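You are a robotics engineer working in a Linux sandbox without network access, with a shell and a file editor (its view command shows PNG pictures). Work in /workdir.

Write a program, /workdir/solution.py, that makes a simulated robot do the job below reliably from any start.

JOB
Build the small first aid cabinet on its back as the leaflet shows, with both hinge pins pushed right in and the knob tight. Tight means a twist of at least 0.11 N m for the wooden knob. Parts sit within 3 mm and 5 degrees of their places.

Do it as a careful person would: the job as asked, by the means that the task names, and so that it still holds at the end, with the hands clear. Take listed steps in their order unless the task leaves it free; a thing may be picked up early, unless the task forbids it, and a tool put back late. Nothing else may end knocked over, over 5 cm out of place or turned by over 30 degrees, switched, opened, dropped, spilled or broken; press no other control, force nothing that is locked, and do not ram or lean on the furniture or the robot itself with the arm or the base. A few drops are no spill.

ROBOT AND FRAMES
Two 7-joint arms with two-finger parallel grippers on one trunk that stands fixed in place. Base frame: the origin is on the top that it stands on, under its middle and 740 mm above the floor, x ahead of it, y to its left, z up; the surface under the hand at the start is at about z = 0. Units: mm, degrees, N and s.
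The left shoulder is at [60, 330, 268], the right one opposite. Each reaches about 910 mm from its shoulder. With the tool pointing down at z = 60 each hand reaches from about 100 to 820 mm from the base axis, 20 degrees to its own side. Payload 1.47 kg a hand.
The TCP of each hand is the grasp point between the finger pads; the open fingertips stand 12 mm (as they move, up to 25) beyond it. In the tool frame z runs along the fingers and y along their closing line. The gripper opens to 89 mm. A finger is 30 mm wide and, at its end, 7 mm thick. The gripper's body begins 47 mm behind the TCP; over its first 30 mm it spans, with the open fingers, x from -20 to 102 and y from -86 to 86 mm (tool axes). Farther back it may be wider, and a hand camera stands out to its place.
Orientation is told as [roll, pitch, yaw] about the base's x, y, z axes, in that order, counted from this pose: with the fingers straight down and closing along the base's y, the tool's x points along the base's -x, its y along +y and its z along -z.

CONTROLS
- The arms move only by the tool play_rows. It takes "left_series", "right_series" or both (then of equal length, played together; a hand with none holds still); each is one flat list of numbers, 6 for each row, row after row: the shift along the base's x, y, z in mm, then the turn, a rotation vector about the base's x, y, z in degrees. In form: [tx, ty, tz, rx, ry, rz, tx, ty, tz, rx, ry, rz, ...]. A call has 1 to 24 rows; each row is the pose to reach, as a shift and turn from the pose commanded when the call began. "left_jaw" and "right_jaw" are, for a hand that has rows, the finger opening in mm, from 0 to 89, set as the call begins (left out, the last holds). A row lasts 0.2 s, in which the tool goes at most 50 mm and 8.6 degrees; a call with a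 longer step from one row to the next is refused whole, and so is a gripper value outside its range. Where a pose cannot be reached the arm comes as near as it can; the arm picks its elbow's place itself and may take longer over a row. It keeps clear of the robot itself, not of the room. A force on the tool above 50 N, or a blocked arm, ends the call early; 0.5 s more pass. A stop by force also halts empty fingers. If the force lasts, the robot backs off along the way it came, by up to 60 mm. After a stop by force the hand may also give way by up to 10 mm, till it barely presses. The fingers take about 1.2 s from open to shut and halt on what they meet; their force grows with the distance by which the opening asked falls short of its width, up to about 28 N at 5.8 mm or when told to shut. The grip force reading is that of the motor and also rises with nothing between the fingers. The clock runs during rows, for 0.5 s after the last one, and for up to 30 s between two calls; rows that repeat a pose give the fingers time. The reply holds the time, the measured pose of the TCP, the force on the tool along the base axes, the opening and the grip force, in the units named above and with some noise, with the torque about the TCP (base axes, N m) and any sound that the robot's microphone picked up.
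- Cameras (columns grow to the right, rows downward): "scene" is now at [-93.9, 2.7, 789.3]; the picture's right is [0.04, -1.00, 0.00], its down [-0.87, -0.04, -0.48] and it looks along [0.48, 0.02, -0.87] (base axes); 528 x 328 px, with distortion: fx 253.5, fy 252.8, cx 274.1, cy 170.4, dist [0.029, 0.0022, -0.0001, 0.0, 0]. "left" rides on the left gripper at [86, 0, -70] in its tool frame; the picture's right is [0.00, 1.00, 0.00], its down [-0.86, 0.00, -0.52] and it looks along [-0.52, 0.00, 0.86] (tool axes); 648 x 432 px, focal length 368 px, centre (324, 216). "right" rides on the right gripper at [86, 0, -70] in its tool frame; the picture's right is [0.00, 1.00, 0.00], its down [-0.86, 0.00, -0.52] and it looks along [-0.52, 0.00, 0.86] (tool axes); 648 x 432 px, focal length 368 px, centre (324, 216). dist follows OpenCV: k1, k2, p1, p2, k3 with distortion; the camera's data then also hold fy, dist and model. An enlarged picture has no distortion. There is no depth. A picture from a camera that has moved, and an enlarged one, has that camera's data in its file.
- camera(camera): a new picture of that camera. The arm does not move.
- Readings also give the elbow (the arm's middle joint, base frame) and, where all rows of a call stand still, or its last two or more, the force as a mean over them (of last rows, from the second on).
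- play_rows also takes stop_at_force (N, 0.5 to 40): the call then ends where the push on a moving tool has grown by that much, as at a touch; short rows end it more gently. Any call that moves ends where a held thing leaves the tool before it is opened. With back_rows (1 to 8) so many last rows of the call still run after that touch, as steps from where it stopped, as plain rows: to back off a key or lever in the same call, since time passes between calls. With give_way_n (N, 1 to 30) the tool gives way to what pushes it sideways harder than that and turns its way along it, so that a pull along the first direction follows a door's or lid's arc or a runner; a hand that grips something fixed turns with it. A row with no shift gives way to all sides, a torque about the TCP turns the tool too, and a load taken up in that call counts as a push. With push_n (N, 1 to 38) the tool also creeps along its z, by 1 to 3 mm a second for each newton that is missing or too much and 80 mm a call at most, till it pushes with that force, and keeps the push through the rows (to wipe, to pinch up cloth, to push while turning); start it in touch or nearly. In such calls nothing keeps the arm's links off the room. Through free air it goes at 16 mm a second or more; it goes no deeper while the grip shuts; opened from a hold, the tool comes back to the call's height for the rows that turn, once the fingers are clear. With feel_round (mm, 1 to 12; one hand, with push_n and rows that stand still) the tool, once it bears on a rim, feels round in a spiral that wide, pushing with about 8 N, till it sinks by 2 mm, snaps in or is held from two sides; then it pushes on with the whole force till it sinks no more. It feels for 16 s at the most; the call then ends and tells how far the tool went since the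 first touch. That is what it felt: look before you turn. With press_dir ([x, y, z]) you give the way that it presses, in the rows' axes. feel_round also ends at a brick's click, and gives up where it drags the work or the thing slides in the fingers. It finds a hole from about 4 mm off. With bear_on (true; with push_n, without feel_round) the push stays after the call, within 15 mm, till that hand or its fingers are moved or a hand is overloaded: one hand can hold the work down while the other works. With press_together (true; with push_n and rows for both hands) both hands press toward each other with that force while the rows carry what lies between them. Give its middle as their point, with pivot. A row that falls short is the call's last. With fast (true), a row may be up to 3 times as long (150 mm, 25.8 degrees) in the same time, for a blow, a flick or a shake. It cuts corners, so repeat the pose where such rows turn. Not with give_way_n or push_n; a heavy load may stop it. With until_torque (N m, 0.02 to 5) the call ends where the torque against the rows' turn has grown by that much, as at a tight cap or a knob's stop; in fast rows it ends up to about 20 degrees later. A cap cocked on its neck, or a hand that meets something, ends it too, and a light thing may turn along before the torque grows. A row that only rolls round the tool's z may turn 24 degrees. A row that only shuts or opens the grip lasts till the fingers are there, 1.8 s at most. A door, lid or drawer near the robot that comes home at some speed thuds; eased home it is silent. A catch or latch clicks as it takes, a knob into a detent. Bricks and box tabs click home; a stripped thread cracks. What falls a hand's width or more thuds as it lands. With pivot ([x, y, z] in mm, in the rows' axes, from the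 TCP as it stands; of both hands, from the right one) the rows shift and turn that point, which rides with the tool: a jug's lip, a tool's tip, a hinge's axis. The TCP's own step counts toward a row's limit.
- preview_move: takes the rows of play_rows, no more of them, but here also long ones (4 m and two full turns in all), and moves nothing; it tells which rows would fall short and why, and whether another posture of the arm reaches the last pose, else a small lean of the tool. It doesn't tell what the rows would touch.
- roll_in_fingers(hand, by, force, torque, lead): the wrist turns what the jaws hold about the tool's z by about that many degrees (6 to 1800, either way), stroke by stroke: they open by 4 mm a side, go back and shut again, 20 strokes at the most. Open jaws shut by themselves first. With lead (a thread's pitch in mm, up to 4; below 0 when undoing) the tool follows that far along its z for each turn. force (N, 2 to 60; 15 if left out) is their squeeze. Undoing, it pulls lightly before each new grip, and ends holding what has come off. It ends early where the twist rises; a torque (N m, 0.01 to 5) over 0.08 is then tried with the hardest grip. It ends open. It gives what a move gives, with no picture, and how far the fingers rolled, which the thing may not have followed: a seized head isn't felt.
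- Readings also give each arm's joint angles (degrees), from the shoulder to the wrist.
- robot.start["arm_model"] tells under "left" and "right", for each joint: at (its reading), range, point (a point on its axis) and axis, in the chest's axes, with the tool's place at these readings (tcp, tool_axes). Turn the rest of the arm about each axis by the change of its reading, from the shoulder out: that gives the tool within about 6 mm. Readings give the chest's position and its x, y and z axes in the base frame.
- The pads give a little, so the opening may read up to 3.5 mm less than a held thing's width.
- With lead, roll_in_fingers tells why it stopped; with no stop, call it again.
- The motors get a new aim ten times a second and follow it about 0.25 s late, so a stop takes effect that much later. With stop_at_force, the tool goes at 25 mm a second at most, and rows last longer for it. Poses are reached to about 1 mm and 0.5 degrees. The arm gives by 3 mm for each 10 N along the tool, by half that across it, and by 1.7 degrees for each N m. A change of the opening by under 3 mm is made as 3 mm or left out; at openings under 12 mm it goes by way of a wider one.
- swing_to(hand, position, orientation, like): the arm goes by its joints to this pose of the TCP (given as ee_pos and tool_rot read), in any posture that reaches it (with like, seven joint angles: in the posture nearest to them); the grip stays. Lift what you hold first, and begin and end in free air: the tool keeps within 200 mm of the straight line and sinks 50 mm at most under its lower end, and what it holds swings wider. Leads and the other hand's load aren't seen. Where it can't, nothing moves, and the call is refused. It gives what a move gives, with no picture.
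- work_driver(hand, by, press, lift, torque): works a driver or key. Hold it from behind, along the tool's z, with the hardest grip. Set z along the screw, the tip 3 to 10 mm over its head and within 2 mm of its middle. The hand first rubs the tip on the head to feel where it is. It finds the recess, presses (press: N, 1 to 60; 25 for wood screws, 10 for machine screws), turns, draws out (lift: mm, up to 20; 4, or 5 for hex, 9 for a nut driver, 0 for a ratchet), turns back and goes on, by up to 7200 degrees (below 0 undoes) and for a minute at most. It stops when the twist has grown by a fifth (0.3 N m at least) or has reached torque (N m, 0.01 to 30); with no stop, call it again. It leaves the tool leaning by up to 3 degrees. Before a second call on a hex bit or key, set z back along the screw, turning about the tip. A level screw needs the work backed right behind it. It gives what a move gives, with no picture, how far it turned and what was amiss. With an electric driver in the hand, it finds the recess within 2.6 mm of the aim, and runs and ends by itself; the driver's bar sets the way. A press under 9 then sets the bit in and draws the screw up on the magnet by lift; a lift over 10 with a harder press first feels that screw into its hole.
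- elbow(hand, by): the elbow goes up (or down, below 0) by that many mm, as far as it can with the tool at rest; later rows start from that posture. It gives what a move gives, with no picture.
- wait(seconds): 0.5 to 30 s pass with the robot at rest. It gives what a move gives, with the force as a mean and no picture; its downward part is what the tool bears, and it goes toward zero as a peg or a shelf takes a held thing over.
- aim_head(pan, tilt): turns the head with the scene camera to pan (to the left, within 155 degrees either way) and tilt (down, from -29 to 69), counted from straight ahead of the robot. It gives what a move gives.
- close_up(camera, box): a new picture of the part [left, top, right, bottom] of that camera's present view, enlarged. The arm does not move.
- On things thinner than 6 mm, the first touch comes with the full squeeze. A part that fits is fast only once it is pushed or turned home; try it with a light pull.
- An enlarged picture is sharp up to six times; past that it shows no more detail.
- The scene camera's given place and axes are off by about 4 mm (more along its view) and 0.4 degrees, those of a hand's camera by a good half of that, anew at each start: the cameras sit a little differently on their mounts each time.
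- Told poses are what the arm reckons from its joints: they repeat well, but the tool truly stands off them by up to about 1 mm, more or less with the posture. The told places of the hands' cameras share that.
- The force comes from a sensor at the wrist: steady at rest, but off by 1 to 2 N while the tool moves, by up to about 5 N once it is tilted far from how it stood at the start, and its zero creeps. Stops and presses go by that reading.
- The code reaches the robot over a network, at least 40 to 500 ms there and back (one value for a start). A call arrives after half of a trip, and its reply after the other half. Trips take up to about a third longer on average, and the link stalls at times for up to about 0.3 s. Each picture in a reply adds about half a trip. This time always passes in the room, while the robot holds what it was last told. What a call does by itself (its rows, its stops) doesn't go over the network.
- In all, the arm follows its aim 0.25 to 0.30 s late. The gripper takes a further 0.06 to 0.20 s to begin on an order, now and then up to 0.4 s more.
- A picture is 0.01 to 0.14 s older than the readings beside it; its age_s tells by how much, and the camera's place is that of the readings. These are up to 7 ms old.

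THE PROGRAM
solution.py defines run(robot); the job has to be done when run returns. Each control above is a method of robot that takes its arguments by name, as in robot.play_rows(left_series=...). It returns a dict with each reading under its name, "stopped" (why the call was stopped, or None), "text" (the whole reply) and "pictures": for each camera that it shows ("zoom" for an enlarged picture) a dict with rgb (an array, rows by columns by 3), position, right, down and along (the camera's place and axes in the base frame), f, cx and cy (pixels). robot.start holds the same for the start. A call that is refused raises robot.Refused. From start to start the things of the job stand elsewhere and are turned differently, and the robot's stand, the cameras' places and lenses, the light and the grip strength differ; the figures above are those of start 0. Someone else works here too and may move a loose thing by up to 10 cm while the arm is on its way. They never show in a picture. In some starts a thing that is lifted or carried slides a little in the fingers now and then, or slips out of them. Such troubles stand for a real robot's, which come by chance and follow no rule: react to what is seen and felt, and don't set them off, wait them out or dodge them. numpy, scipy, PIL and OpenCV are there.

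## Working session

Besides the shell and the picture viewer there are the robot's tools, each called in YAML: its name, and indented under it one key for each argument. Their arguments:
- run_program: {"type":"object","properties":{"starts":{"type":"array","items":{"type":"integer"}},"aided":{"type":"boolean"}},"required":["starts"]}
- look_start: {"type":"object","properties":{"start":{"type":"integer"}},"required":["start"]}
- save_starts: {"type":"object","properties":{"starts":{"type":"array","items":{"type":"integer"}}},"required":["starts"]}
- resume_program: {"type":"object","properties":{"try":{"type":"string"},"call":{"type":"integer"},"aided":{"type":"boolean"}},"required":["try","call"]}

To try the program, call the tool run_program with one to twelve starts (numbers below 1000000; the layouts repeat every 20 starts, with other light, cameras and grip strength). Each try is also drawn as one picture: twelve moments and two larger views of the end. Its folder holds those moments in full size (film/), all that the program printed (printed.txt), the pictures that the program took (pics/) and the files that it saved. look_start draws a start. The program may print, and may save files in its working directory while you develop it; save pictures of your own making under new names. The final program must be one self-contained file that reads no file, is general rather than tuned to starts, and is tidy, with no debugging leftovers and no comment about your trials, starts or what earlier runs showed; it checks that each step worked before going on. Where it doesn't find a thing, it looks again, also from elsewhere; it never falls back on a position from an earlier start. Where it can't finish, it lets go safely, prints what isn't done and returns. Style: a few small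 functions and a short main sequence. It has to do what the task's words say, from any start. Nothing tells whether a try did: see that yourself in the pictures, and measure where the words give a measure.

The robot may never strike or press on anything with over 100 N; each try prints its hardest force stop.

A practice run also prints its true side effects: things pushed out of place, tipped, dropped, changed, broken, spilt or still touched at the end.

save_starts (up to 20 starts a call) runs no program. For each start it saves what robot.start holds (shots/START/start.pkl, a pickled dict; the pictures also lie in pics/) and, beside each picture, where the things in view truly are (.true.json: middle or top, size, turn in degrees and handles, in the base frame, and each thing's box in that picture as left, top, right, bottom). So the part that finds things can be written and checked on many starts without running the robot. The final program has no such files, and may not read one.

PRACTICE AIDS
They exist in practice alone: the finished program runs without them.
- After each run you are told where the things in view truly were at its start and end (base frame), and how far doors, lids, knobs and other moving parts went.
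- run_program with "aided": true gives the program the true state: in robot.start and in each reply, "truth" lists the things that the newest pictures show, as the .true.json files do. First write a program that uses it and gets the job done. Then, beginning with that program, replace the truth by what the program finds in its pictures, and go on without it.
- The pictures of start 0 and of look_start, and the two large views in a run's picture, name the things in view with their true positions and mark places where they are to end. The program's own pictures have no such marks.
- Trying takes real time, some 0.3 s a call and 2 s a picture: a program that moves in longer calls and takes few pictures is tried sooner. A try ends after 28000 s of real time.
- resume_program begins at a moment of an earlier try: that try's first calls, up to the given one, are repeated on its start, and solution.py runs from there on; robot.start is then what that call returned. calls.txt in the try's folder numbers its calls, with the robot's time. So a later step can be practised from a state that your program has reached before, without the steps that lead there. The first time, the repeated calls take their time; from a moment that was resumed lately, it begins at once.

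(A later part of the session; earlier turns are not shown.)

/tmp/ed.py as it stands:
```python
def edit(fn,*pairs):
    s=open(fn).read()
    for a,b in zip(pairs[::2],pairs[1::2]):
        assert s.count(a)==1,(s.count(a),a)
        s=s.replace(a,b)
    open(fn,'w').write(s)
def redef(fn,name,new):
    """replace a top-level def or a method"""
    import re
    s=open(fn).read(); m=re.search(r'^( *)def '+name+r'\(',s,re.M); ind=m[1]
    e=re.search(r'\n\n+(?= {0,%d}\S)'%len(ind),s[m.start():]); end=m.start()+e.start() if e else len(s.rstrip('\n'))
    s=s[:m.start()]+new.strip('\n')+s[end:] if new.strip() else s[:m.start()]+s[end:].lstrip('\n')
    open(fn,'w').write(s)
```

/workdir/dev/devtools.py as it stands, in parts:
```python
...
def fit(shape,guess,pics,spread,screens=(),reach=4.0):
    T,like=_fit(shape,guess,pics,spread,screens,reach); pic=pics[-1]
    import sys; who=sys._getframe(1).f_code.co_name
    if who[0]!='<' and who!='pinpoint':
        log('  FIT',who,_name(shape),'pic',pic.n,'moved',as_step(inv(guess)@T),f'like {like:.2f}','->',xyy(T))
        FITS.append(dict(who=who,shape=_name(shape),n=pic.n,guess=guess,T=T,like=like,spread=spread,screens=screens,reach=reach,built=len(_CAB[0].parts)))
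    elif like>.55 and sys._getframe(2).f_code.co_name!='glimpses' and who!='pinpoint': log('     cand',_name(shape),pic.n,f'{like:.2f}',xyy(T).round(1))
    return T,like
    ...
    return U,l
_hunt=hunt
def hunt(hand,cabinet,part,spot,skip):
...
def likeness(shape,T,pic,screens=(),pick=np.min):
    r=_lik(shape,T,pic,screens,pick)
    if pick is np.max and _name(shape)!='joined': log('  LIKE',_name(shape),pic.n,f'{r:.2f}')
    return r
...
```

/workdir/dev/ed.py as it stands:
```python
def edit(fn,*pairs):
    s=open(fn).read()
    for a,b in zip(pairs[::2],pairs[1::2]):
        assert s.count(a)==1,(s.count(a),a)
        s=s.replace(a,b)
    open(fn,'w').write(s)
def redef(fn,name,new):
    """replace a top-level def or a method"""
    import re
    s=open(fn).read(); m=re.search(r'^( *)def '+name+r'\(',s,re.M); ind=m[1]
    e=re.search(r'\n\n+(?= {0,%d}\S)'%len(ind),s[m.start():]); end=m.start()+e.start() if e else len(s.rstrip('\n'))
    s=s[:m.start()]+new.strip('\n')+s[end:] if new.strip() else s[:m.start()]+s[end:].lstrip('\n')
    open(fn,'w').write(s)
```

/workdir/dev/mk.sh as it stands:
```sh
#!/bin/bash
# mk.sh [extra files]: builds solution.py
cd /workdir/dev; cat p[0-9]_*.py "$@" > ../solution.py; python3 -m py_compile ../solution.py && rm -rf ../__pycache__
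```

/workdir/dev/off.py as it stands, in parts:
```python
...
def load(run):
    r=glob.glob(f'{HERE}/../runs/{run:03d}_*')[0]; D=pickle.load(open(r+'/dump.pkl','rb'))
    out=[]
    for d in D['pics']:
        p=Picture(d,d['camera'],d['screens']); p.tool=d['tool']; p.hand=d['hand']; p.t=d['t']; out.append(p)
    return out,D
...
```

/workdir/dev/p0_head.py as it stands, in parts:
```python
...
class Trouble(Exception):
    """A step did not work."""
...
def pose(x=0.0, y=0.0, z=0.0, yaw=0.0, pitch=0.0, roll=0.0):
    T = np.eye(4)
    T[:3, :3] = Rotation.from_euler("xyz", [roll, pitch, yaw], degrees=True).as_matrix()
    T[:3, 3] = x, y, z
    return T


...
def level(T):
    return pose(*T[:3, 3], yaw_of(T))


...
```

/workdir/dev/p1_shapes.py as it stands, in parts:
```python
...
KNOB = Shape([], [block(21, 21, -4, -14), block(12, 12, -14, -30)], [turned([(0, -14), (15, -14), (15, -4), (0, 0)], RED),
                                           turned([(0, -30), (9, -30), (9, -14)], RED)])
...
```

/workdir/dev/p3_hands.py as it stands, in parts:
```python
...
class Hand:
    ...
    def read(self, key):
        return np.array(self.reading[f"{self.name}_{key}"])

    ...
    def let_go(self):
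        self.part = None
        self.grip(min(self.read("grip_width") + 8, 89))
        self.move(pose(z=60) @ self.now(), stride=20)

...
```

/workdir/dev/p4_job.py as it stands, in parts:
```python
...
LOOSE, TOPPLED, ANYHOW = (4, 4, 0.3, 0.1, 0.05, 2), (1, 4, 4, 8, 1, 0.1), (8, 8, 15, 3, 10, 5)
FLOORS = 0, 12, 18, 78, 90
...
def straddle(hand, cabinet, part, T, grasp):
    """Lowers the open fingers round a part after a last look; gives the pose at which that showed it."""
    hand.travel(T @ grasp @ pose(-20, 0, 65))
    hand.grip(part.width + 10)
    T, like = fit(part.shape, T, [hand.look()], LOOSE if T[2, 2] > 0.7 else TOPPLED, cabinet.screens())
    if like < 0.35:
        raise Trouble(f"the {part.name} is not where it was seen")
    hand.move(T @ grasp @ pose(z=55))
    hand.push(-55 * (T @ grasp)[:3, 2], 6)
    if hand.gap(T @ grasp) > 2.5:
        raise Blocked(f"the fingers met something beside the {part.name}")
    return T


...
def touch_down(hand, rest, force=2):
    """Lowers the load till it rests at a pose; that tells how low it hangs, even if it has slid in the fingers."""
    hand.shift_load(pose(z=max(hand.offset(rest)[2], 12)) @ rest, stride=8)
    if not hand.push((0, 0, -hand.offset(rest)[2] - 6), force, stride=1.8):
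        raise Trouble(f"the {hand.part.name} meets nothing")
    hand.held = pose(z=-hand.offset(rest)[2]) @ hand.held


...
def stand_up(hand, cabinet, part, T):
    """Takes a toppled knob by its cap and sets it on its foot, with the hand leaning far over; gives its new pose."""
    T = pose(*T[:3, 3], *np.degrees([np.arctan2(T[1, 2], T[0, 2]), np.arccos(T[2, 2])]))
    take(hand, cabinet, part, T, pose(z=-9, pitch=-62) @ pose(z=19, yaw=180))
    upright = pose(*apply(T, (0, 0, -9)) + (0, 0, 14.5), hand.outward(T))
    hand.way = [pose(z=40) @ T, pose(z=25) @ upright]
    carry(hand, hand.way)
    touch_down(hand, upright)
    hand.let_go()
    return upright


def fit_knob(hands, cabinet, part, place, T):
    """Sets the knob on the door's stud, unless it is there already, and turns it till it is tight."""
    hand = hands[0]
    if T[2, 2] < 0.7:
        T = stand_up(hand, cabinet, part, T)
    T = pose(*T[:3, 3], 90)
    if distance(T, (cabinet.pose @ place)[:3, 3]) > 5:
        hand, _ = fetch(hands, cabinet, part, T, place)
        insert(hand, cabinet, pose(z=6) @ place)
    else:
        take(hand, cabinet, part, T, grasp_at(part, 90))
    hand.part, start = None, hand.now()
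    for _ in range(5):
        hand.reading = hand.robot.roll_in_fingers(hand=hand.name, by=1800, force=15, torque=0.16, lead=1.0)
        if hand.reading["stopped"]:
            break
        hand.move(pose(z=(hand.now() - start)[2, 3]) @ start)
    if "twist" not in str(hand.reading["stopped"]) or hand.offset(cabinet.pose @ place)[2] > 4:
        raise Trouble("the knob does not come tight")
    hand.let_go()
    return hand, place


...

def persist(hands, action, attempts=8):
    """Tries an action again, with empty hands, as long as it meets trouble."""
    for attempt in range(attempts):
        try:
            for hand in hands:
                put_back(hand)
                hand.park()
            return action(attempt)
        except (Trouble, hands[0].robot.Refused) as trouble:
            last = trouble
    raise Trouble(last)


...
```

```bash
cd /workdir/dev; W=170 ./lg 42 31 0 3000 '>>|TROUBLE|HUNTED|FIT (hunt|straddle|check)|INHAND|LIKE|touch=|jaw.: 0|ROLL|PROBE|no reach' | sed -E 's/M \[[^]]*\] //' | head -60; grep pinp /workdir/runs/042_start31/log.txt | head -12
```

```text
 1535.9 >> find right knob
 1612.3 >> hunt right knob
 1626.1 HUNTED knob [443.2 -539. 22.4 5.6 47.2 -2.6] truth [([433.0, -537.0, 13.0], -106.0, 69)]
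 1626.1 >> stand_up right knob
 1626.1 >> take right knob
 1643.3 FIT straddle KNOB pic 14 moved [-0.64 -1.97 1.06 11.11 0.46 -0.08] like 0.91 -> [443.22 -540.97 23.63 11.07 47.88 -10.19]
 1648.2 r n=12 touch=6 goal [432.34 -538.36 35.48 -7.9 13.4 159.7] err [-0.54 0.79 0.31 -0. -0. -0.] F [0.1 -0.1 -0.1] w 40.3 q7 -49.9 
 1649.6 r n=1 {'right_jaw': 0.0} goal [432.09 -538.95 36.02 -7.61 13.47 159.77] err [-0.28 0.07 -0.29 0.2 0.02 0.03] F [0.2 0. -0.3] w 30.5 q7 -49.4 
 1652.1 r n=8 touch=15 goal [432.33 -537.03 74.54 0. 14.61 169.86] err [0.97 -0.26 0.22 -0.16 -0.01 -0.16] F [0.2 0.1 -0.4] w 30.5 q7 -36.4 
 1656.2 r n=10 touch=4 goal [422.31 -529.96 55.89 -0. 62.02 151.4] err [-0.85 -0.05 -0.92 0.17 0.08 -0.09] F [0. 0.3 0.3] w 30.5 q7 -44.3 
 1661.6 r n=19 touch=2 goal [422.3 -529.2 24.86 -0. 62.1 151.8] err [-5.08 -0.03 3.09 -0. 0. 0.] F [-0.4 0.3 0.9] w 30.5 q7 -45.6 STOP17 by as much a
 1664.4 >> take right knob
 1675.7 FIT straddle KNOB pic 15 moved [5.52 3.29 -0.05 0. -0. 0.] like 0.98 -> [433.42 -532.29 30.8 0. -0. 90.]
 1680.7 r n=13 touch=6 goal [432.7 -532.8 39.6 0. 0.2 -90.1] err [-0.4 0.5 0.1 0. 0. -0.] F [0. 0.1 0.] w 38.9 q7 40.7 
 1682.1 r n=1 {'right_jaw': 0.0} goal [433.42 -532.29 39.8 -0. 0. -90.] err [0.21 -0.22 -0. 0. 0.2 -0.1] F [0. 0. 0.2] w 29.5 q7 40.7 
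 1685.2 r n=5 touch=15 goal [433.2 -532.5 62.75 0. 0.2 -90.1] err [-0.4 0.3 -0.25 0.1 0.3 -0.2] F [-0.2 0. -0.7] w 29.5 q7 51.2 
 1691.3 r n=23 touch=4 goal [435.75 -402.51 62.62 0.05 0.35 -92.27] err [0.1 -0.25 0.18 0.05 0.05 -0.03] F [0. -0.2 -0.5] w 29.5 q7 62.2 
 1697.5 r n=23 touch=4 goal [437.99 -272.92 62.75 0. 0.21 -94.24] err [-0.18 0.7 -0.05 -0.3 -0.31 0.04] F [0.1 -0.1 -0.5] w 29.5 q7 83.4 
 1698.7 r n=2 touch=4 goal [438.1 -267.03 62.75 0. 0.2 -94.32] err [0.33 -0.78 -0.25 0.2 0.2 0.12] F [-0.1 0.1 -0.3] w 29.5 q7 83.6 
 1704.4 r n=17 touch=4 goal [438.1 -267.03 156.75 0. 0.2 -94.32] err [0.06 0.1 0.65 0.2 0.2 0.12] F [0.2 0.3 -0.7] w 29.5 q7 91.1 
 1709.5 r n=17 touch=4 goal [437.91 -266.8 156.75 0. 0.2 175.68] err [-0.18 -0.12 0.15 -0.4 0. -0.08] F [-0.1 0.1 -0.4] w 29.5 q7 156.8 
 1717.0 r n=23 touch=4 goal [448.2 -135.5 156.85 -0.04 0.16 175.65] err [0.03 0.81 0.05 -0.06 -0.16 -0.15] F [0.1 -0.1 -0.4] w 29.5 q7 171.9 
 1721.2 r n=16 touch=4 goal [454.62 -52.45 156.75 0. 0.2 175.68] err [0.26 -0.53 0.15 -0.1 -0.1 -0.18] F [0. 0.1 -0.2] w 29.5 q7 175.7 
 1721.2 >> insert right
 1722.1 r n=1 {'right_jaw': 0.0} goal [454.4 -51.9 156.9 -0.1 0.1 175.5] err [-0. -0. 0.1 -0. -0. 0.] F [0. 0.1 -0.4] w 29.5 q7 175.7 
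 1723.8 INHAND knob 16 [-0.2 -0.7 -15.8] tilt 0
 1729.7 r n=18 touch=2 goal [454.3 -48.9 134.75 -0.1 0.4 175.5] err [0.03 -1.01 7.15 0. -0. 0.] F [0.1 0.1 0.4] w 29.5 q7 174.5 STOP15 by as much as was
 1732.5 r n=10 touch=2 goal [454.65 -52.35 136.9 0. 0.2 175.7] err [-0.47 0.32 -0.4 -0. 0.1 0.2] F [0.6 0.3 -1.3] w 29.5 q7 173.3 
 1732.5 PROBE right knob True 1 [0.49 -0.31 0.2]
 1733.5 r n=2 touch=8 goal [455.1 -52.7 131.9 0. 0.3 175.9] err [-0.22 -0.01 4.2 0.2 0.1 -0.] F [-0.7 -0.1 6.9] w 29.5 q7 173.3 
 1794.4 ROLL None [455.6, -51.4, 133.9] 44.4 ['fingers rolled: 880.0']
 1857.4 ROLL None [454.8, -52.0, 132.4] 44.4 ['fingers rolled: 880.0']
 1904.8 ROLL the twist at the wrist rose to the torque asked for [452.9, -51.3, 132.0] 44.9 ['fingers rolled: 393.0']
 1907.7 >> check right knob
 1910.3 FIT check KNOB pic 17 moved [0.79 0.71 0.39 0. -0.01 0.] like 0.79 -> [453.99 -51.22 120.14 0. -0.01 -4.55]
 1910.3 LIKE KNOB 17 0.90
 1626.1      pinp KNOB 13 0.84 [ 446.5 -544.    20.     6.7   70.   -23.6]
 1626.1      pinp KNOB 13 0.84 [ 446.5 -544.1   20.    -0.1   71.1  -31.8]
 1626.1      pinp KNOB 13 0.82 [ 446.6 -543.6   20.5    9.    69.2  -20. ]
 1626.1      pinp KNOB 13 0.69 [ 434.6 -531.2   32.    -7.    21.   101.9]
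 1626.1      pinp KNOB 13 0.84 [ 445.9 -544.8   19.3  -12.8   71.3  -48. ]
 1626.1      pinp KNOB 13 0.85 [ 443.2 -539.    22.4    5.6   47.2   -2.6]
 1626.1      pinp KNOB 13 0.63 [ 437.4 -525.4   32.2   -4.2   51.4   75.3]
 1626.1      pinp KNOB 13 0.62 [ 422.9 -545.2   15.9    2.    85.3 -142. ]
 1626.1      pinp KNOB 13 0.56 [ 435.  -533.5   35.7    0.     0.     0.6]
 1626.1      pinp KNOB 13 0.79 [ 440.4 -538.9   19.5    3.7   39.3    7.4]
 1626.1      pinp KNOB 13 0.79 [ 435.9 -532.7   15.7   -1.7   50.8   71.8]
 1626.1      pinp KNOB 13 0.64 [ 421.7 -539.3   20.    -3.1   79.  -171. ]
```

```bash
cd /workdir/dev; cat > /tmp/e.py <<'E'
from ed import *
redef('p4_job.py','pinpoint','''def settled(T):
    """The nearest pose in which a part can rest: level, or like a toppled knob."""
    heading, tilt = np.degrees([np.arctan2(T[1, 2], T[0, 2]), np.arccos(min(T[2, 2], 1))])
    return level(T) if tilt < 35 else pose(*T[:3, 3], heading, 69 if tilt < 80 else 90)


def toppled(T):
    return T[2, 2] < 0.7


def pinpoint(shape, T, pics, screens):
    """The pose near T that suits several pictures, a settled one if that does nearly as well, and its second best likeness."""
    def second(U):
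        return sorted(likeness(shape, U, pic, screens) for pic in pics)[-2]

    T, _ = fit(shape, T, pics, ANYHOW, screens, 10)
    rest = settled(T)
    rest = settled(fit(shape, rest, pics, (4, 4, 4, 8, 0.05, 0.05) if toppled(rest) else (4, 4, 4, 0.05, 0.05, 2), screens)[0])
    for height in np.subtract(FLOORS, shape.blocks[:, 0, 2].min()):
        if abs(rest[2, 3] - height) < 2.5 and not toppled(rest):
            rest[2, 3] = height
    return max((T, second(T) * (shape is not KNOB)), (rest, second(rest) + 0.08), key=lambda f: f[1])
''')
edit('p4_job.py','LOOSE if T[2, 2] > 0.7 else TOPPLED','TOPPLED if toppled(T) else LOOSE',
'''    hand = hands[0]
    if T[2, 2] < 0.7:
        T = stand_up(hand, cabinet, part, T)
    T = pose(*T[:3, 3], 90)
''','''    if toppled(T):
        stand_up(hands[0], cabinet, part, T)
        raise Trouble("the knob lay on its side")
    hand, T = hands[0], pose(*T[:3, 3], 90)
''','''leaning far over; gives its new pose."""
    T = pose(*T[:3, 3], *np.degrees([np.arctan2(T[1, 2], T[0, 2]), np.arccos(T[2, 2])]))
''','''leaning far over."""
''','''    touch_down(hand, upright)
    hand.let_go()
    return upright
''','''    touch_down(hand, upright)
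    hand.let_go()
''','attempts=8','attempts=10')
s=open('drop.py').read(); open('drop.py','w').write(s[:s.index('_hunt=hunt')])
E
PYTHONPATH=/tmp python3 /tmp/e.py; ./mk.sh devtools.py
```

```text
(no output)
```

run_program:
  starts: [32,34,35,36,37,38,39,40,41,42]
  aided: true

```text
start 32: the program ran to its end; ended at 1529 s after 798 calls; force stops 0; side effects: none; picture: runs/043_start32/film.png
truly, at the start (base frame, mm): cabinet back panel middle [387.0, 22.0, 6.0], turned -86.0 degrees; hinge side middle [336.0, 304.0, 47.0], turned 170.0 degrees; plain side middle [327.0, 254.0, 41.0], turned 170.0 degrees; end board middle [366.0, 471.0, 46.0], turned -100.0 degrees; grooved shelf middle [350.0, 384.0, 42.0], turned -100.0 degrees; end board middle [358.0, 427.0, 46.0], turned -100.0 degrees; grooved shelf middle [343.0, 341.0, 42.0], turned -100.0 degrees; divider middle [344.0, -404.0, 30.0], turned 14.0 degrees; guard rail middle [165.0, 119.0, 6.0], turned -30.0 degrees; guard rail middle [197.0, -58.0, 6.0], turned 0.0 degrees; guard rail middle [239.0, 48.0, 6.0], turned -4.0 degrees; glazed cabinet door middle [360.0, -238.0, 30.0], turned 180.0 degrees; hinge pin middle [209.0, -438.0, 13.0], turned -76.0 degrees; hinge pin middle [252.0, -427.0, 13.0], turned -76.0 degrees; wooden knob middle [443.0, -435.0, 15.0], turned -120.0 degrees; door rest middle [360.0, -245.0, 9.0], turned 0.0 degrees
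truly, at the end (base frame, mm): cabinet back panel middle [387.0, 23.0, 6.0], turned -87.0 degrees; hinge side middle [297.0, 17.0, 46.0], turned -87.0 degrees; plain side middle [470.0, 28.0, 40.0], turned 93.0 degrees; end board middle [395.0, -103.0, 45.0], turned -87.0 degrees; grooved shelf middle [390.0, -19.0, 41.0], turned 93.0 degrees; end board middle [380.0, 148.0, 45.0], turned -87.0 degrees; grooved shelf middle [385.0, 65.0, 41.0], turned -86.0 degrees; divider middle [387.0, 22.0, 37.0], turned 93.0 degrees; guard rail middle [381.0, 122.0, 72.0], turned 94.0 degrees; guard rail middle [386.0, 39.0, 72.0], turned -86.0 degrees; guard rail middle [391.0, -45.0, 72.0], turned 93.0 degrees; glazed cabinet door middle [379.0, 21.0, 90.0], turned -87.0 degrees; wooden knob middle [457.0, 25.0, 105.0], turned 158.0 degrees; red knob middle [305.0, 565.0, 16.0], turned -90.0 degrees; pin block middle [290.0, -417.0, 8.0], turned -75.0 degrees; short glazing bead middle [415.0, 560.0, 9.0], turned -90.0 degrees
1098 TROUBLE the pin does not go right in
end 1529.3 145 pics

start 34: the program ran to its end; ended at 1552 s after 842 calls; force stops 0; side effects: none; picture: runs/043_start34/film.png
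truly, at the start (base frame, mm): cabinet back panel middle [367.0, 15.0, 6.0], turned -89.0 degrees; hinge side middle [379.0, 295.0, 47.0], turned 173.0 degrees; plain side middle [373.0, 245.0, 41.0], turned 173.0 degrees; end board middle [398.0, 463.0, 46.0], turned -97.0 degrees; grooved shelf middle [388.0, 376.0, 42.0], turned -97.0 degrees; end board middle [393.0, 419.0, 46.0], turned -97.0 degrees; grooved shelf middle [383.0, 332.0, 42.0], turned -97.0 degrees; divider middle [313.0, -399.0, 30.0], turned 4.0 degrees; guard rail middle [179.0, 126.0, 6.0], turned 13.0 degrees; guard rail middle [158.0, -70.0, 6.0], turned 16.0 degrees; guard rail middle [230.0, 29.0, 6.0], turned -4.0 degrees; glazed cabinet door middle [360.0, -238.0, 30.0], turned 180.0 degrees; hinge pin middle [173.0, -409.0, 13.0], turned -86.0 degrees; hinge pin middle [218.0, -406.0, 13.0], turned -86.0 degrees; wooden knob middle [539.0, -319.0, 15.0], turned -88.0 degrees; board stand middle [385.0, 354.0, 15.0], turned -97.0 degrees
truly, at the end (base frame, mm): cabinet back panel middle [366.0, 16.0, 6.0], turned -89.0 degrees; hinge side middle [276.0, 14.0, 46.0], turned -90.0 degrees; plain side middle [449.0, 17.0, 40.0], turned 90.0 degrees; end board middle [367.0, -110.0, 45.0], turned -89.0 degrees; grooved shelf middle [367.0, -26.0, 41.0], turned 91.0 degrees; end board middle [365.0, 142.0, 45.0], turned -89.0 degrees; grooved shelf middle [366.0, 58.0, 41.0], turned -89.0 degrees; divider middle [366.0, 15.0, 37.0], turned 90.0 degrees; guard rail middle [367.0, -52.0, 72.0], turned 91.0 degrees; guard rail middle [367.0, 32.0, 72.0], turned -89.0 degrees; guard rail middle [366.0, 116.0, 72.0], turned -89.0 degrees; glazed cabinet door middle [360.0, 15.0, 90.0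], turned -90.0 degrees; wooden knob middle [438.0, 15.0, 105.0], turned -155.0 degrees; red knob middle [305.0, 565.0, 16.0], turned -90.0 degrees; pin block middle [259.0, -403.0, 8.0], turned -86.0 degrees; short glazing bead middle [415.0, 560.0, 9.0], turned -90.0 degrees
667 TROUBLE the rail slipped out of the fingers
740 TROUBLE no hand can bring the rail from where it lies
end 1551.7 150 pics

start 35: the program ran to its end; ended at 1534 s after 799 calls; force stops 0; side effects: none; picture: runs/043_start35/film.png
truly, at the start (base frame, mm): cabinet back panel middle [381.0, 24.0, 6.0], turned -92.0 degrees; hinge side middle [299.0, 302.0, 47.0], turned -166.0 degrees; plain side middle [311.0, 253.0, 41.0], turned -166.0 degrees; end board middle [259.0, 467.0, 46.0], turned -76.0 degrees; grooved shelf middle [280.0, 381.0, 42.0], turned -76.0 degrees; end board middle [270.0, 424.0, 46.0], turned -76.0 degrees; grooved shelf middle [290.0, 339.0, 42.0], turned -76.0 degrees; divider middle [318.0, -431.0, 30.0], turned -7.0 degrees; guard rail middle [178.0, 103.0, 6.0], turned 17.0 degrees; guard rail middle [150.0, -81.0, 6.0], turned -9.0 degrees; guard rail middle [242.0, 36.0, 6.0], turned 9.0 degrees; glazed cabinet door middle [360.0, -238.0, 30.0], turned 180.0 degrees; hinge pin middle [224.0, -419.0, 13.0], turned -97.0 degrees; wooden knob middle [538.0, -359.0, 15.0], turned -100.0 degrees; door rest middle [360.0, -245.0, 9.0], turned 0.0 degrees; leaflet middle [620.0, 159.0, 133.0], turned -90.0 degrees
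truly, at the end (base frame, mm): cabinet back panel middle [381.0, 26.0, 6.0], turned -92.0 degrees; hinge side middle [291.0, 29.0, 46.0], turned -92.0 degrees; plain side middle [464.0, 22.0, 40.0], turned 88.0 degrees; end board middle [376.0, -100.0, 45.0], turned -92.0 degrees; grooved shelf middle [379.0, -16.0, 41.0], turned 88.0 degrees; end board middle [387.0, 151.0, 45.0], turned -92.0 degrees; grooved shelf middle [383.0, 68.0, 41.0], turned -92.0 degrees; divider middle [381.0, 26.0, 37.0], turned 87.0 degrees; guard rail middle [381.0, 41.0, 72.0], turned 88.0 degrees; guard rail middle [385.0, 125.0, 72.0], turned -92.0 degrees; guard rail middle [378.0, -42.0, 72.0], turned 88.0 degrees; glazed cabinet door middle [373.0, 25.0, 90.0], turned -92.0 degrees; hinge pin middle [278.0, -99.0, 84.0], turned -91.0 degrees; hinge pin middle [290.0, 157.0, 84.0], turned 86.0 degrees; wooden knob middle [451.0, 21.0, 105.0], turned 173.0 degrees; red knob middle [305.0, 565.0, 16.0], turned -90.0 degrees
879 TROUBLE no hand can bring the rail from where it lies
end 1534.1 144 pics

start 36: the program ran to its end; ended at 1760 s after 749 calls; force stops 0; side effects: none; picture: runs/043_start36/film.png
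truly, at the start (base frame, mm): cabinet back panel middle [392.0, 34.0, 6.0], turned -96.0 degrees; hinge side middle [334.0, 290.0, 47.0], turned -174.0 degrees; plain side middle [339.0, 240.0, 41.0], turned -174.0 degrees; end board middle [317.0, 459.0, 46.0], turned -84.0 degrees; grooved shelf middle [326.0, 371.0, 42.0], turned -84.0 degrees; end board middle [321.0, 415.0, 46.0], turned -84.0 degrees; grooved shelf middle [330.0, 327.0, 42.0], turned -84.0 degrees; divider middle [323.0, -438.0, 30.0], turned 0.0 degrees; guard rail middle [132.0, 8.0, 6.0], turned -15.0 degrees; guard rail middle [193.0, -103.0, 6.0], turned 5.0 degrees; guard rail middle [240.0, 72.0, 6.0], turned 4.0 degrees; glazed cabinet door middle [373.0, -250.0, 30.0], turned 180.0 degrees; hinge pin middle [228.0, -438.0, 13.0], turned -90.0 degrees; wooden knob middle [432.0, -385.0, 15.0], turned -77.0 degrees; leaflet middle [629.0, 20.0, 133.0], turned -90.0 degrees; board stand middle [328.0, 349.0, 15.0], turned -84.0 degrees
truly, at the end (base frame, mm): cabinet back panel middle [392.0, 33.0, 6.0], turned -95.0 degrees; hinge side middle [302.0, 41.0, 46.0], turned -95.0 degrees; plain side middle [475.0, 26.0, 40.0], turned 85.0 degrees; end board middle [381.0, -93.0, 45.0], turned -95.0 degrees; grooved shelf middle [389.0, -9.0, 41.0], turned 85.0 degrees; end board middle [404.0, 158.0, 45.0], turned -95.0 degrees; grooved shelf middle [396.0, 75.0, 41.0], turned -95.0 degrees; divider middle [393.0, 32.0, 37.0], turned 85.0 degrees; guard rail middle [401.0, 132.0, 72.0], turned 85.0 degrees; guard rail middle [394.0, 49.0, 72.0], turned -95.0 degrees; guard rail middle [387.0, -35.0, 72.0], turned 85.0 degrees; glazed cabinet door middle [385.0, 32.0, 90.0], turned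 -95.0 degrees; wooden knob middle [463.0, 26.0, 105.0], turned -163.0 degrees; red knob middle [305.0, 565.0, 16.0], turned -90.0 degrees; pin block middle [268.0, -438.0, 8.0], turned -90.0 degrees; short glazing bead middle [415.0, 560.0, 9.0], turned -90.0 degrees
end 1759.5 141 pics

start 37: the program ran to its end; ended at 1680 s after 770 calls; force stops 0; side effects: none; picture: runs/043_start37/film.png
truly, at the start (base frame, mm): cabinet back panel middle [385.0, -55.0, 6.0], turned -93.0 degrees; hinge side middle [273.0, 192.0, 47.0], turned 170.0 degrees; plain side middle [264.0, 142.0, 41.0], turned 170.0 degrees; end board middle [302.0, 358.0, 46.0], turned -100.0 degrees; grooved shelf middle [287.0, 272.0, 42.0], turned -100.0 degrees; end board middle [295.0, 315.0, 46.0], turned -100.0 degrees; grooved shelf middle [280.0, 228.0, 42.0], turned -100.0 degrees; divider middle [261.0, -555.0, 30.0], turned -35.0 degrees; guard rail middle [141.0, -16.0, 6.0], turned -15.0 degrees; guard rail middle [174.0, -205.0, 6.0], turned -9.0 degrees; guard rail middle [218.0, -15.0, 6.0], turned 7.0 degrees; glazed cabinet door middle [366.0, -323.0, 30.0], turned -179.0 degrees; wooden knob middle [514.0, -501.0, 15.0], turned -74.0 degrees; board stand middle [283.0, 250.0, 15.0], turned -100.0 degrees; door rest middle [366.0, -329.0, 9.0], turned 1.0 degrees; leaflet middle [624.0, -84.0, 133.0], turned -89.0 degrees
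truly, at the end (base frame, mm): cabinet back panel middle [385.0, -56.0, 6.0], turned -92.0 degrees; hinge side middle [295.0, -52.0, 46.0], turned -92.0 degrees; plain side middle [468.0, -59.0, 40.0], turned 88.0 degrees; end board middle [380.0, -182.0, 45.0], turned -92.0 degrees; grooved shelf middle [384.0, -98.0, 41.0], turned 88.0 degrees; end board middle [390.0, 70.0, 45.0], turned -92.0 degrees; grooved shelf middle [387.0, -14.0, 41.0], turned -92.0 degrees; divider middle [385.0, -57.0, 37.0], turned 88.0 degrees; guard rail middle [389.0, 44.0, 72.0], turned -92.0 degrees; guard rail middle [386.0, -40.0, 72.0], turned -92.0 degrees; guard rail middle [382.0, -124.0, 72.0], turned -92.0 degrees; glazed cabinet door middle [378.0, -55.0, 90.0], turned -92.0 degrees; wooden knob middle [456.0, -58.0, 105.0], turned -162.0 degrees; red knob middle [305.0, 465.0, 16.0], turned -90.0 degrees; long glazing bead middle [380.0, 550.0, 9.0], turned 0.0 degrees; first aid sign middle [230.0, 540.0, 6.0], turned 180.0 degrees
end 1678.6 142 pics

start 38: the program ran to its end; ended at 1971 s after 869 calls; force stops 0; side effects: none; picture: runs/043_start38/film.png
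truly, at the start (base frame, mm): cabinet back panel middle [379.0, 19.0, 6.0], turned -94.0 degrees; hinge side middle [380.0, 281.0, 47.0], turned 163.0 degrees; plain side middle [364.0, 233.0, 41.0], turned 163.0 degrees; end board middle [430.0, 442.0, 46.0], turned -107.0 degrees; grooved shelf middle [404.0, 359.0, 42.0], turned -107.0 degrees; end board middle [417.0, 400.0, 46.0], turned -107.0 degrees; grooved shelf middle [391.0, 317.0, 42.0], turned -107.0 degrees; divider middle [321.0, -445.0, 30.0], turned -21.0 degrees; guard rail middle [162.0, 142.0, 6.0], turned 19.0 degrees; guard rail middle [170.0, -32.0, 6.0], turned 21.0 degrees; guard rail middle [245.0, 36.0, 6.0], turned 0.0 degrees; glazed cabinet door middle [360.0, -238.0, 30.0], turned 180.0 degrees; hinge pin middle [190.0, -396.0, 13.0], turned -111.0 degrees; hinge pin middle [232.0, -412.0, 13.0], turned -111.0 degrees; wooden knob middle [503.0, -407.0, 15.0], turned -52.0 degrees; leaflet middle [619.0, -20.0, 133.0], turned -90.0 degrees
truly, at the end (base frame, mm): cabinet back panel middle [379.0, 20.0, 6.0], turned -94.0 degrees; hinge side middle [289.0, 26.0, 46.0], turned -94.0 degrees; plain side middle [462.0, 15.0, 40.0], turned 86.0 degrees; end board middle [370.0, -105.0, 45.0], turned -94.0 degrees; grooved shelf middle [376.0, -22.0, 41.0], turned 86.0 degrees; end board middle [388.0, 146.0, 45.0], turned -94.0 degrees; grooved shelf middle [382.0, 62.0, 41.0], turned -94.0 degrees; divider middle [379.0, 21.0, 37.0], turned 86.0 degrees; guard rail middle [386.0, 120.0, 72.0], turned 86.0 degrees; guard rail middle [380.0, 36.0, 72.0], turned -94.0 degrees; guard rail middle [374.0, -48.0, 72.0], turned 86.0 degrees; glazed cabinet door middle [372.0, 19.0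, 90.0], turned -94.0 degrees; wooden knob middle [450.0, 14.0, 105.0], turned -137.0 degrees; red knob middle [305.0, 565.0, 16.0], turned -90.0 degrees; pin block middle [269.0, -426.0, 8.0], turned -111.0 degrees; short glazing bead middle [415.0, 560.0, 9.0], turned -90.0 degrees
1094 TROUBLE no hand can bring the rail from where it lies
1191 TROUBLE no hand can bring the rail from where it lies
end 1970.7 148 pics

start 39: the program ran to its end; ended at 1557 s after 774 calls; force stops 0; side effects: none; picture: runs/043_start39/film.png
truly, at the start (base frame, mm): cabinet back panel middle [316.0, -19.0, 6.0], turned -90.0 degrees; hinge side middle [258.0, 239.0, 47.0], turned -172.0 degrees; plain side middle [265.0, 188.0, 41.0], turned -172.0 degrees; end board middle [234.0, 406.0, 46.0], turned -82.0 degrees; grooved shelf middle [246.0, 319.0, 42.0], turned -82.0 degrees; end board middle [240.0, 363.0, 46.0], turned -82.0 degrees; grooved shelf middle [253.0, 275.0, 42.0], turned -82.0 degrees; divider middle [320.0, -449.0, 30.0], turned -5.0 degrees; guard rail middle [99.0, 63.0, 6.0], turned 5.0 degrees; guard rail middle [126.0, -178.0, 6.0], turned 3.0 degrees; guard rail middle [170.0, -52.0, 6.0], turned 9.0 degrees; glazed cabinet door middle [313.0, -276.0, 30.0], turned 179.0 degrees; hinge pin middle [225.0, -440.0, 13.0], turned -95.0 degrees; wooden knob middle [497.0, -360.0, 15.0], turned -109.0 degrees; door rest middle [312.0, -283.0, 9.0], turned -1.0 degrees; leaflet middle [579.0, -30.0, 133.0], turned -90.0 degrees
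truly, at the end (base frame, mm): cabinet back panel middle [315.0, -18.0, 6.0], turned -89.0 degrees; hinge side middle [226.0, -20.0, 46.0], turned -89.0 degrees; plain side middle [399.0, -17.0, 40.0], turned 91.0 degrees; end board middle [318.0, -144.0, 45.0], turned -89.0 degrees; grooved shelf middle [316.0, -60.0, 41.0], turned 91.0 degrees; end board middle [314.0, 108.0, 45.0], turned -89.0 degrees; grooved shelf middle [315.0, 24.0, 41.0], turned -89.0 degrees; divider middle [315.0, -18.0, 37.0], turned 91.0 degrees; guard rail middle [315.0, 82.0, 72.0], turned 91.0 degrees; guard rail middle [316.0, -2.0, 72.0], turned -89.0 degrees; guard rail middle [317.0, -86.0, 72.0], turned -89.0 degrees; glazed cabinet door middle [309.0, -20.0, 90.0], turned -89.0 degrees; wooden knob middle [387.0, -19.0, 105.0], turned 168.0 degrees; red knob middle [255.0, 515.0, 16.0], turned -90.0 degrees; short glazing bead middle [365.0, 510.0, 9.0], turned -90.0 degrees; pin block middle [266.0, -444.0, 8.0], turned -95.0 degrees
end 1557.4 141 pics

start 40: the program ran to its end; ended at 1710 s after 861 calls; force stops 0; side effects: none; picture: runs/043_start40/film.png
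truly, at the start (base frame, mm): cabinet back panel middle [387.0, 39.0, 6.0], turned -91.0 degrees; hinge side middle [363.0, 278.0, 47.0], turned -169.0 degrees; plain side middle [372.0, 228.0, 41.0], turned -169.0 degrees; end board middle [331.0, 444.0, 46.0], turned -79.0 degrees; grooved shelf middle [347.0, 358.0, 42.0], turned -79.0 degrees; end board middle [339.0, 401.0, 46.0], turned -79.0 degrees; grooved shelf middle [356.0, 315.0, 42.0], turned -79.0 degrees; divider middle [342.0, -396.0, 30.0], turned 6.0 degrees; guard rail middle [178.0, 117.0, 6.0], turned -2.0 degrees; guard rail middle [135.0, -24.0, 6.0], turned -3.0 degrees; guard rail middle [265.0, 73.0, 6.0], turned -1.0 degrees; glazed cabinet door middle [360.0, -238.0, 30.0], turned 180.0 degrees; hinge pin middle [202.0, -409.0, 13.0], turned -84.0 degrees; hinge pin middle [247.0, -405.0, 13.0], turned -84.0 degrees; wooden knob middle [587.0, -291.0, 15.0], turned -122.0 degrees; board stand middle [352.0, 336.0, 15.0], turned -79.0 degrees
truly, at the end (base frame, mm): cabinet back panel middle [387.0, 39.0, 6.0], turned -91.0 degrees; hinge side middle [296.0, 41.0, 46.0], turned -91.0 degrees; plain side middle [470.0, 38.0, 40.0], turned 89.0 degrees; end board middle [384.0, -87.0, 45.0], turned -91.0 degrees; grooved shelf middle [386.0, -3.0, 41.0], turned 89.0 degrees; end board middle [390.0, 165.0, 45.0], turned -91.0 degrees; grooved shelf middle [388.0, 81.0, 41.0], turned -91.0 degrees; divider middle [387.0, 39.0, 37.0], turned 89.0 degrees; guard rail middle [387.0, 55.0, 72.0], turned 89.0 degrees; guard rail middle [389.0, 139.0, 72.0], turned -91.0 degrees; guard rail middle [385.0, -29.0, 72.0], turned 89.0 degrees; glazed cabinet door middle [378.0, 38.0, 90.0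], turned -91.0 degrees; wooden knob middle [456.0, 36.0, 105.0], turned 154.0 degrees; red knob middle [305.0, 565.0, 16.0], turned -90.0 degrees; pin block middle [287.0, -401.0, 8.0], turned -84.0 degrees; short glazing bead middle [415.0, 560.0, 9.0], turned -90.0 degrees
1026 TROUBLE no hand can bring the rail from where it lies
end 1709.8 144 pics

start 41: the program ran to its end; ended at 1582 s after 823 calls; force stops 0; side effects: none; picture: runs/043_start41/film.png
truly, at the start (base frame, mm): cabinet back panel middle [404.0, -43.0, 6.0], turned -89.0 degrees; hinge side middle [305.0, 206.0, 47.0], turned 166.0 degrees; plain side middle [293.0, 157.0, 41.0], turned 166.0 degrees; end board middle [346.0, 370.0, 46.0], turned -104.0 degrees; grooved shelf middle [325.0, 285.0, 42.0], turned -104.0 degrees; end board middle [336.0, 327.0, 46.0], turned -104.0 degrees; grooved shelf middle [314.0, 242.0, 42.0], turned -104.0 degrees; divider middle [329.0, -496.0, 30.0], turned 13.0 degrees; guard rail middle [149.0, 13.0, 6.0], turned -9.0 degrees; guard rail middle [154.0, -185.0, 6.0], turned -1.0 degrees; guard rail middle [263.0, -50.0, 6.0], turned 12.0 degrees; glazed cabinet door middle [367.0, -316.0, 30.0], turned -178.0 degrees; hinge pin middle [236.0, -517.0, 13.0], turned -77.0 degrees; wooden knob middle [495.0, -521.0, 15.0], turned -89.0 degrees; board stand middle [320.0, 263.0, 15.0], turned -104.0 degrees; door rest middle [367.0, -323.0, 9.0], turned 2.0 degrees
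truly, at the end (base frame, mm): cabinet back panel middle [404.0, -45.0, 6.0], turned -89.0 degrees; hinge side middle [314.0, -47.0, 46.0], turned -89.0 degrees; plain side middle [487.0, -43.0, 40.0], turned 91.0 degrees; end board middle [407.0, -171.0, 45.0], turned -89.0 degrees; grooved shelf middle [405.0, -87.0, 41.0], turned 91.0 degrees; end board middle [401.0, 81.0, 45.0], turned -89.0 degrees; grooved shelf middle [403.0, -3.0, 41.0], turned -88.0 degrees; divider middle [404.0, -45.0, 37.0], turned 91.0 degrees; guard rail middle [401.0, 55.0, 72.0], turned 92.0 degrees; guard rail middle [403.0, -29.0, 72.0], turned -88.0 degrees; guard rail middle [406.0, -112.0, 72.0], turned -88.0 degrees; glazed cabinet door middle [397.0, -45.0, 90.0], turned -89.0 degrees; hinge pin middle [304.0, 81.0, 84.0], turned 92.0 degrees; wooden knob middle [475.0, -43.0, 105.0], turned -172.0 degrees; red knob middle [305.0, 465.0, 16.0], turned -90.0 degrees; pin block middle [274.0, -508.0, 8.0], turned -77.0 degrees
921 TROUBLE no hand can bring the rail from where it lies
end 1581.1 144 pics

start 42: the program ran to its end; ended at 1511 s after 778 calls; force stops 0; side effects: none; picture: runs/043_start42/film.png
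truly, at the start (base frame, mm): cabinet back panel middle [400.0, 5.0, 6.0], turned -96.0 degrees; hinge side middle [321.0, 252.0, 47.0], turned -176.0 degrees; plain side middle [324.0, 201.0, 41.0], turned -176.0 degrees; end board middle [310.0, 421.0, 46.0], turned -86.0 degrees; grooved shelf middle [316.0, 333.0, 42.0], turned -86.0 degrees; end board middle [313.0, 377.0, 46.0], turned -86.0 degrees; grooved shelf middle [318.0, 289.0, 42.0], turned -86.0 degrees; divider middle [286.0, -448.0, 30.0], turned 21.0 degrees; guard rail middle [160.0, 69.0, 6.0], turned 13.0 degrees; guard rail middle [177.0, -116.0, 6.0], turned -21.0 degrees; guard rail middle [233.0, 75.0, 6.0], turned -3.0 degrees; glazed cabinet door middle [371.0, -275.0, 30.0], turned 179.0 degrees; wooden knob middle [385.0, -442.0, 15.0], turned -107.0 degrees; leaflet middle [632.0, -15.0, 133.0], turned -90.0 degrees; board stand middle [317.0, 311.0, 15.0], turned -86.0 degrees; door rest middle [371.0, -282.0, 9.0], turned -1.0 degrees
truly, at the end (base frame, mm): cabinet back panel middle [399.0, 6.0, 6.0], turned -96.0 degrees; hinge side middle [309.0, 14.0, 46.0], turned -96.0 degrees; plain side middle [482.0, -3.0, 40.0], turned 84.0 degrees; end board middle [386.0, -120.0, 45.0], turned -96.0 degrees; grooved shelf middle [395.0, -36.0, 41.0], turned 84.0 degrees; end board middle [412.0, 131.0, 45.0], turned -96.0 degrees; grooved shelf middle [404.0, 48.0, 41.0], turned -96.0 degrees; divider middle [399.0, 6.0, 37.0], turned 84.0 degrees; guard rail middle [410.0, 105.0, 72.0], turned 84.0 degrees; guard rail middle [401.0, 22.0, 72.0], turned -96.0 degrees; guard rail middle [393.0, -62.0, 72.0], turned 85.0 degrees; glazed cabinet door middle [391.0, 6.0, 90.0],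 turned -96.0 degrees; hinge pin middle [315.0, 143.0, 84.0], turned 83.0 degrees; wooden knob middle [468.0, -2.0, 105.0], turned 165.0 degrees; red knob middle [305.0, 515.0, 16.0], turned -90.0 degrees; pin block middle [234.0, -467.0, 8.0], turned -69.0 degrees
end 1511.0 141 pics
```

```bash
cd /workdir/runs; ls 043_start32 043_start32/film | head -40; cat > /workdir/dev/ok.py <<'E'
import pickle,glob,sys,numpy as np
want={'hinge side':[(0,-90,40)],'plain side':[(0,83,34)],'end board':[(-126,0,39),(126,0,39)],'grooved shelf':[(-42,0,35),(42,0,35)],'divider':[(0,0,31)],
 'guard rail':[(-100,0,66),(-16,0,66),(68,0,66)],'glazed cabinet door':[(0,-7,84)],'hinge pin':[(128,-97,78),(-128,-97,78)],'wooden knob':[(0,70.5,99)]}
for d in sorted(glob.glob(f'/workdir/runs/{int(sys.argv[1]):03d}_start*')):
    D=pickle.load(open(d+'/dump.pkl','rb')); seen={}
    F=[f for f in D['fits'] if f['who']=='refit']
    for p in D['pics']:
        t=p['truth'] or []; pan=[x for x in t if x['name']=='cabinet back panel']; f=[f for f in F if f['n']<=p_n] if (p_n:=next(i for i,q in enumerate(D['pics']) if q is p)) else []
        if not pan or not f: continue
        R=f[-1]['T'][:3,:3]; c=np.array(pan[0]['centre'])
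        for x in t:
            if x['name'] in want:
                r=(x['centre']-c)@R; k=int(np.argmin([np.linalg.norm(r-w) for w in want[x['name']]])); e=r-want[x['name']][k]
                if np.linalg.norm(e)<30: seen[x['name'],k]=(e,x['tilt'])
    miss=[(n,k) for n in want for k in range(len(want[n])) if (n,k) not in seen]
    worst=sorted(seen.items(),key=lambda kv:-np.linalg.norm(kv[1][0]))[:2]
    print(d.split('/')[-1],'missing',miss,'worst',[(k[0],e.round(1).tolist()) for k,(e,_) in worst],'pins',[seen.get(('hinge pin',k),([9]*3,))[0][0].round(1).item() for k in (0,1) if ('hinge pin',k) in seen],'tilt',max(t for k,(_,t) in seen.items() if 'pin' not in k[0]))
E
python3 /workdir/dev/ok.py 43; cd /workdir/dev; W=190 ./lg 43 32 1080 1100 'offset|r n=|TROUBLE' | sed -E 's/M \[[^]]*\] //' | tail -14; grep -h PROBE ../runs/043_*/log.txt | awk '{n=$4; if(n=="end"||n=="plain"||n=="hinge"){k=$7}else{k=$6}; a[n]=a[n]" "k} END{for(n in a)print n,a[n]}'
```

```text
043_start32:
calls.txt
dump.pkl
film
film.png
log.txt
pics
printed.txt
solution.py

043_start32/film:
00_0s.png
01_47s.png
02_92s.png
03_137s.png
04_218s.png
05_334s.png
06_521s.png
07_684s.png
08_844s.png
09_992s.png
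10_1225s.png
11_1529s.png
043_start32 missing [] worst [('wooden knob', [2.1, -0.4, -0.0]), ('glazed cabinet door', [1.5, -1.0, 0.0])] pins [1.5, 1.2] tilt 0
043_start34 missing [] worst [('hinge pin', [1.6, 1.4, -0.0]), ('wooden knob', [1.4, 1.5, -0.0])] pins [1.6, 0.6] tilt 0
043_start35 missing [] worst [('wooden knob', [1.9, -0.3, -0.0]), ('glazed cabinet door', [1.4, -0.9, 0.0])] pins [1.5, 1.3] tilt 0
043_start36 missing [] worst [('glazed cabinet door', [1.7, 0.1, -0.0]), ('divider', [0.9, 1.1, -0.0])] pins [1.0, -0.0] tilt 0
043_start37 missing [] worst [('hinge pin', [-1.0, 0.8, 0.0]), ('hinge side', [-1.1, -0.1, -0.0])] pins [0.1, -1.0] tilt 0
043_start38 missing [] worst [('glazed cabinet door', [1.5, 0.1, 0.0]), ('wooden knob', [1.0, 0.8, -0.0])] pins [0.2, -0.5] tilt 0
043_start39 missing [] worst [('wooden knob', [2.0, 1.5, 0.0]), ('glazed cabinet door', [1.9, 1.0, -0.0])] pins [0.7, 0.5] tilt 0
043_start40 missing [] worst [('glazed cabinet door', [1.2, -1.9, 0.0]), ('wooden knob', [1.7, -1.4, -0.0])] pins [1.0, -0.1] tilt 0
043_start41 missing [] worst [('guard rail', [-1.0, 0.4, 0.0]), ('hinge pin', [1.0, 0.3, 0.0])] pins [1.0, -0.4] tilt 0
043_start42 missing [] worst [('hinge pin', [1.5, -0.5, -0.1]), ('wooden knob', [1.1, -1.1, 0.0])] pins [1.5, 0.2] tilt 0
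 1081.4 offset hinge pin [5.69 0.36 0.4 0.3 0.29 0.] feed
 1083.0 r n=4 touch=3.5 goal [300.1 -145.51 106.3 -0.3 -0.5 93.4] err [-0.14 0.81 -0.19 0. 0.1 0.] F [-0.2 -1.9 -2.7] w 11.7 q7 112.9 
 1083.0 offset hinge pin [0.91 -0.45 0.17 0.3 0.19 0.] feed
 1084.3 r n=1 {'right_jaw': 19.7} goal [299.3 -145.7 106.1 -0.3 -0.4 93.4] err [0.47 -0.53 0.49 -0. -0.1 -0.] F [-0.4 -0.8 -0.3] w 19.5 q7 112.9 
 1085.9 r n=5 goal [299.8 -145.2 166.6 -0.3 -0.5 93.4] err [-0.22 -0.29 0. 0. -0. 0.] F [-0.3 -0.6 -0.3] w 19.5 q7 112.1 
 1091.0 r n=22 goal [300.72 -159.68 156.97 -0.05 -0.08 -114.3] err [0.47 -0.26 -0.37 0.05 -0.12 -0.] F [-0.2 -0.7 -0.2] w 19.5 q7 -26.6 
 1092.8 r n=6 goal [300.84 -162.28 155.22 0. 0. -86.6] err [-0.6 -0.3 0.68 0.1 -0. -0.2] F [-0.3 -0.7 -0.2] w 19.5 q7 -51.7 
 1094.0 r n=1 {'right_jaw': 0.0} goal [300.5 -161.7 155.9 0.1 0. -86.8] err [0. -0. -0.1 -0. -0. -0.] F [-0.2 -0.6 -0.1] w 0.0 q7 -51.7 
 1097.0 r n=12 touch=5 goal [300.5 -161.7 105.8 0.1 0. -86.8] err [0.32 0.28 -0. -0. -0. -0.] F [-0.5 -0.6 -0.1] w 0.0 q7 -52.1 
 1097.0 offset None [5.63 0.12 0.58 0.1 -0. -0.2] feed
 1098.5 r n=4 touch=3.5 goal [300.5 -157.01 105.8 0.1 0. -86.8] err [-0.12 -0.2 -0.2 0.1 0. -0.] F [-0.3 -0.9 0.] w 0.0 q7 -51.6 
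 1098.5 offset None [4.91 -0.03 0.38 0.2 -0. -0.19] feed
 1098.5 TROUBLE the pin does not go right in
 1099.9 r n=3 goal [300.3 -156.9 190. 0.2 0. -86.8] err [0.19 -0.11 0.3 -0. 0.1 -0.] F [-0.4 -0.6 -0.5] w 0.0 q7 -50.5 
end  1 2 1 2 1 1 2 1 1 1 1 4 1 2 1 1 1 1 7 2
divider  1 1 1 1 1 14 1 4 3 3
shelf  1 1 1 1 1 1 1 1 1 1 1 2 1 2 3 3 1 3 3 1
plain  6 1 6 1 1 1 2 35 1 1 3
hinge  5 1 3 1 4 4 13 5 10 7
rail  1 1 1 2 1 1 1 1 1 1 2 1 1 1 1 1 1 1 1 1 1 5 1 1 5 2 1 2 3 3
knob  1 1 1 1 4 1 10 1 1 2
```

```bash
cd /workdir/dev; grep PROBE ../runs/043_*/log.txt ../runs/040_*/log.txt | sed 's/.*runs\///; s/\/log.txt://; s/  */ /g' | awk '/False/ || ($NF!="" && $0~/True ([5-9]|[1-9][0-9]) /)'; W=190 ./lg 43 32 1096 1099 'FIT'; grep -h -B1 -A1 "SLID" ../runs/043_*/log.txt | grep -E "SLID|INHAND" | head -20
```

```text
043_start32 179.0 PROBE left plain side True 6 [0.3 0.32 0.05]
043_start32 263.4 PROBE left hinge side True 5 [0.57 0.15 0.17]
043_start35 170.2 PROBE left plain side True 6 [-0.01 0.34 0. ]
043_start38 845.3 PROBE right divider True 14 [-0.43 0.44 0.23]
043_start39 278.0 PROBE left hinge side True 13 [-0.4 -0.13 -0.18]
043_start39 1380.3 PROBE right knob True 10 [ 1.21 -0.35 0. ]
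043_start40 243.7 PROBE left plain side False 35 [1.42 1.31 0.22]
043_start40 349.0 PROBE left hinge side True 5 [-0.79 0.35 -0.17]
043_start40 884.3 PROBE right rail True 5 [-0.06 -0.5 -0.04]
043_start41 262.4 PROBE left hinge side True 10 [-1.16 0.47 -0.12]
043_start41 788.1 PROBE left rail True 5 [-1.24 0.19 -0.13]
043_start42 251.4 PROBE left hinge side True 7 [-0.69 0.13 0. ]
043_start42 350.8 PROBE left end board True 7 [-0.92 -0.4 0. ]
040_start20 643.4 PROBE right divider True 7 [ 1.07 0.72 -0.24]
040_start20 812.9 PROBE left rail True 8 [-1.34 0.39 0.16]
040_start25 347.6 PROBE left hinge side False 35 [ 0.38 -0.9 -0.35]
040_start27 992.4 PROBE left rail True 7 [ 1.09 -0.28 0.02]
040_start27 1098.5 PROBE left rail True 6 [1.02 0.15 0.21]
040_start29 1073.9 PROBE left rail True 21 [-2.17 0.06 0.02]
040_start30 719.7 PROBE right divider True 5 [ 1.38 -0.66 0.13]
040_start30 935.3 PROBE left rail True 7 [-1.7 0.22 0.16]
040_start31 868.0 PROBE left rail True 7 [-1.01 0.49 -0.04]
040_start31 1140.8 PROBE right rail True 15 [-0.31 0.58 -0.07]
040_start32 586.3 PROBE left shelf True 5 [ 0.21 0.33 -0.11]
040_start32 836.8 PROBE left rail False 35 [ 0.01 -0.74 0.51]
040_start33 256.5 PROBE left hinge side True 7 [-0.89 -0.63 -0.1 ]
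040_start33 712.8 PROBE right divider True 6 [-1.46 0.57 0.07]
 1098.5 FIT refit joined pic 118 moved [-4.39 -0.01 -0.03 0.01 0. -0.] like 0.85 -> [386.98 23.45 13.19 0.01 0. -86.61]
  506.1   INHAND shelf 68 [ -0.1   0.  -35.6] tilt 0
  506.1 SLID shelf 5.8
  510.5   INHAND shelf 69 [  0.5  -0.2 -35.2] tilt 0
  510.5 SLID shelf 6.0
  514.3   INHAND shelf 70 [  0.1   0.4 -34.8] tilt 0
  514.3 SLID shelf 5.7
  518.0   INHAND shelf 71 [  0.4   0.1 -34.8] tilt 0
  518.0 SLID shelf 5.8
  524.2   INHAND shelf 72 [  0.7   0.2 -34.9] tilt 0
  524.2 SLID shelf 5.6
  526.9   INHAND shelf 73 [  0.3  -0.  -35. ] tilt 0
  526.9 SLID shelf 5.6
  533.0   INHAND shelf 74 [  0.6  -0.5 -35.4] tilt 0
  533.0 SLID shelf 6.0
  535.4   INHAND shelf 75 [  0.1   0.3 -35. ] tilt 0
  535.4 SLID shelf 6.0
  449.9   INHAND shelf 57 [ -0.3  -0.1 -35.6] tilt 0
  449.9 SLID shelf 5.2
  457.4   INHAND shelf 58 [ -0.1  -0.2 -35.3] tilt 0
  457.4 SLID shelf 5.8
```

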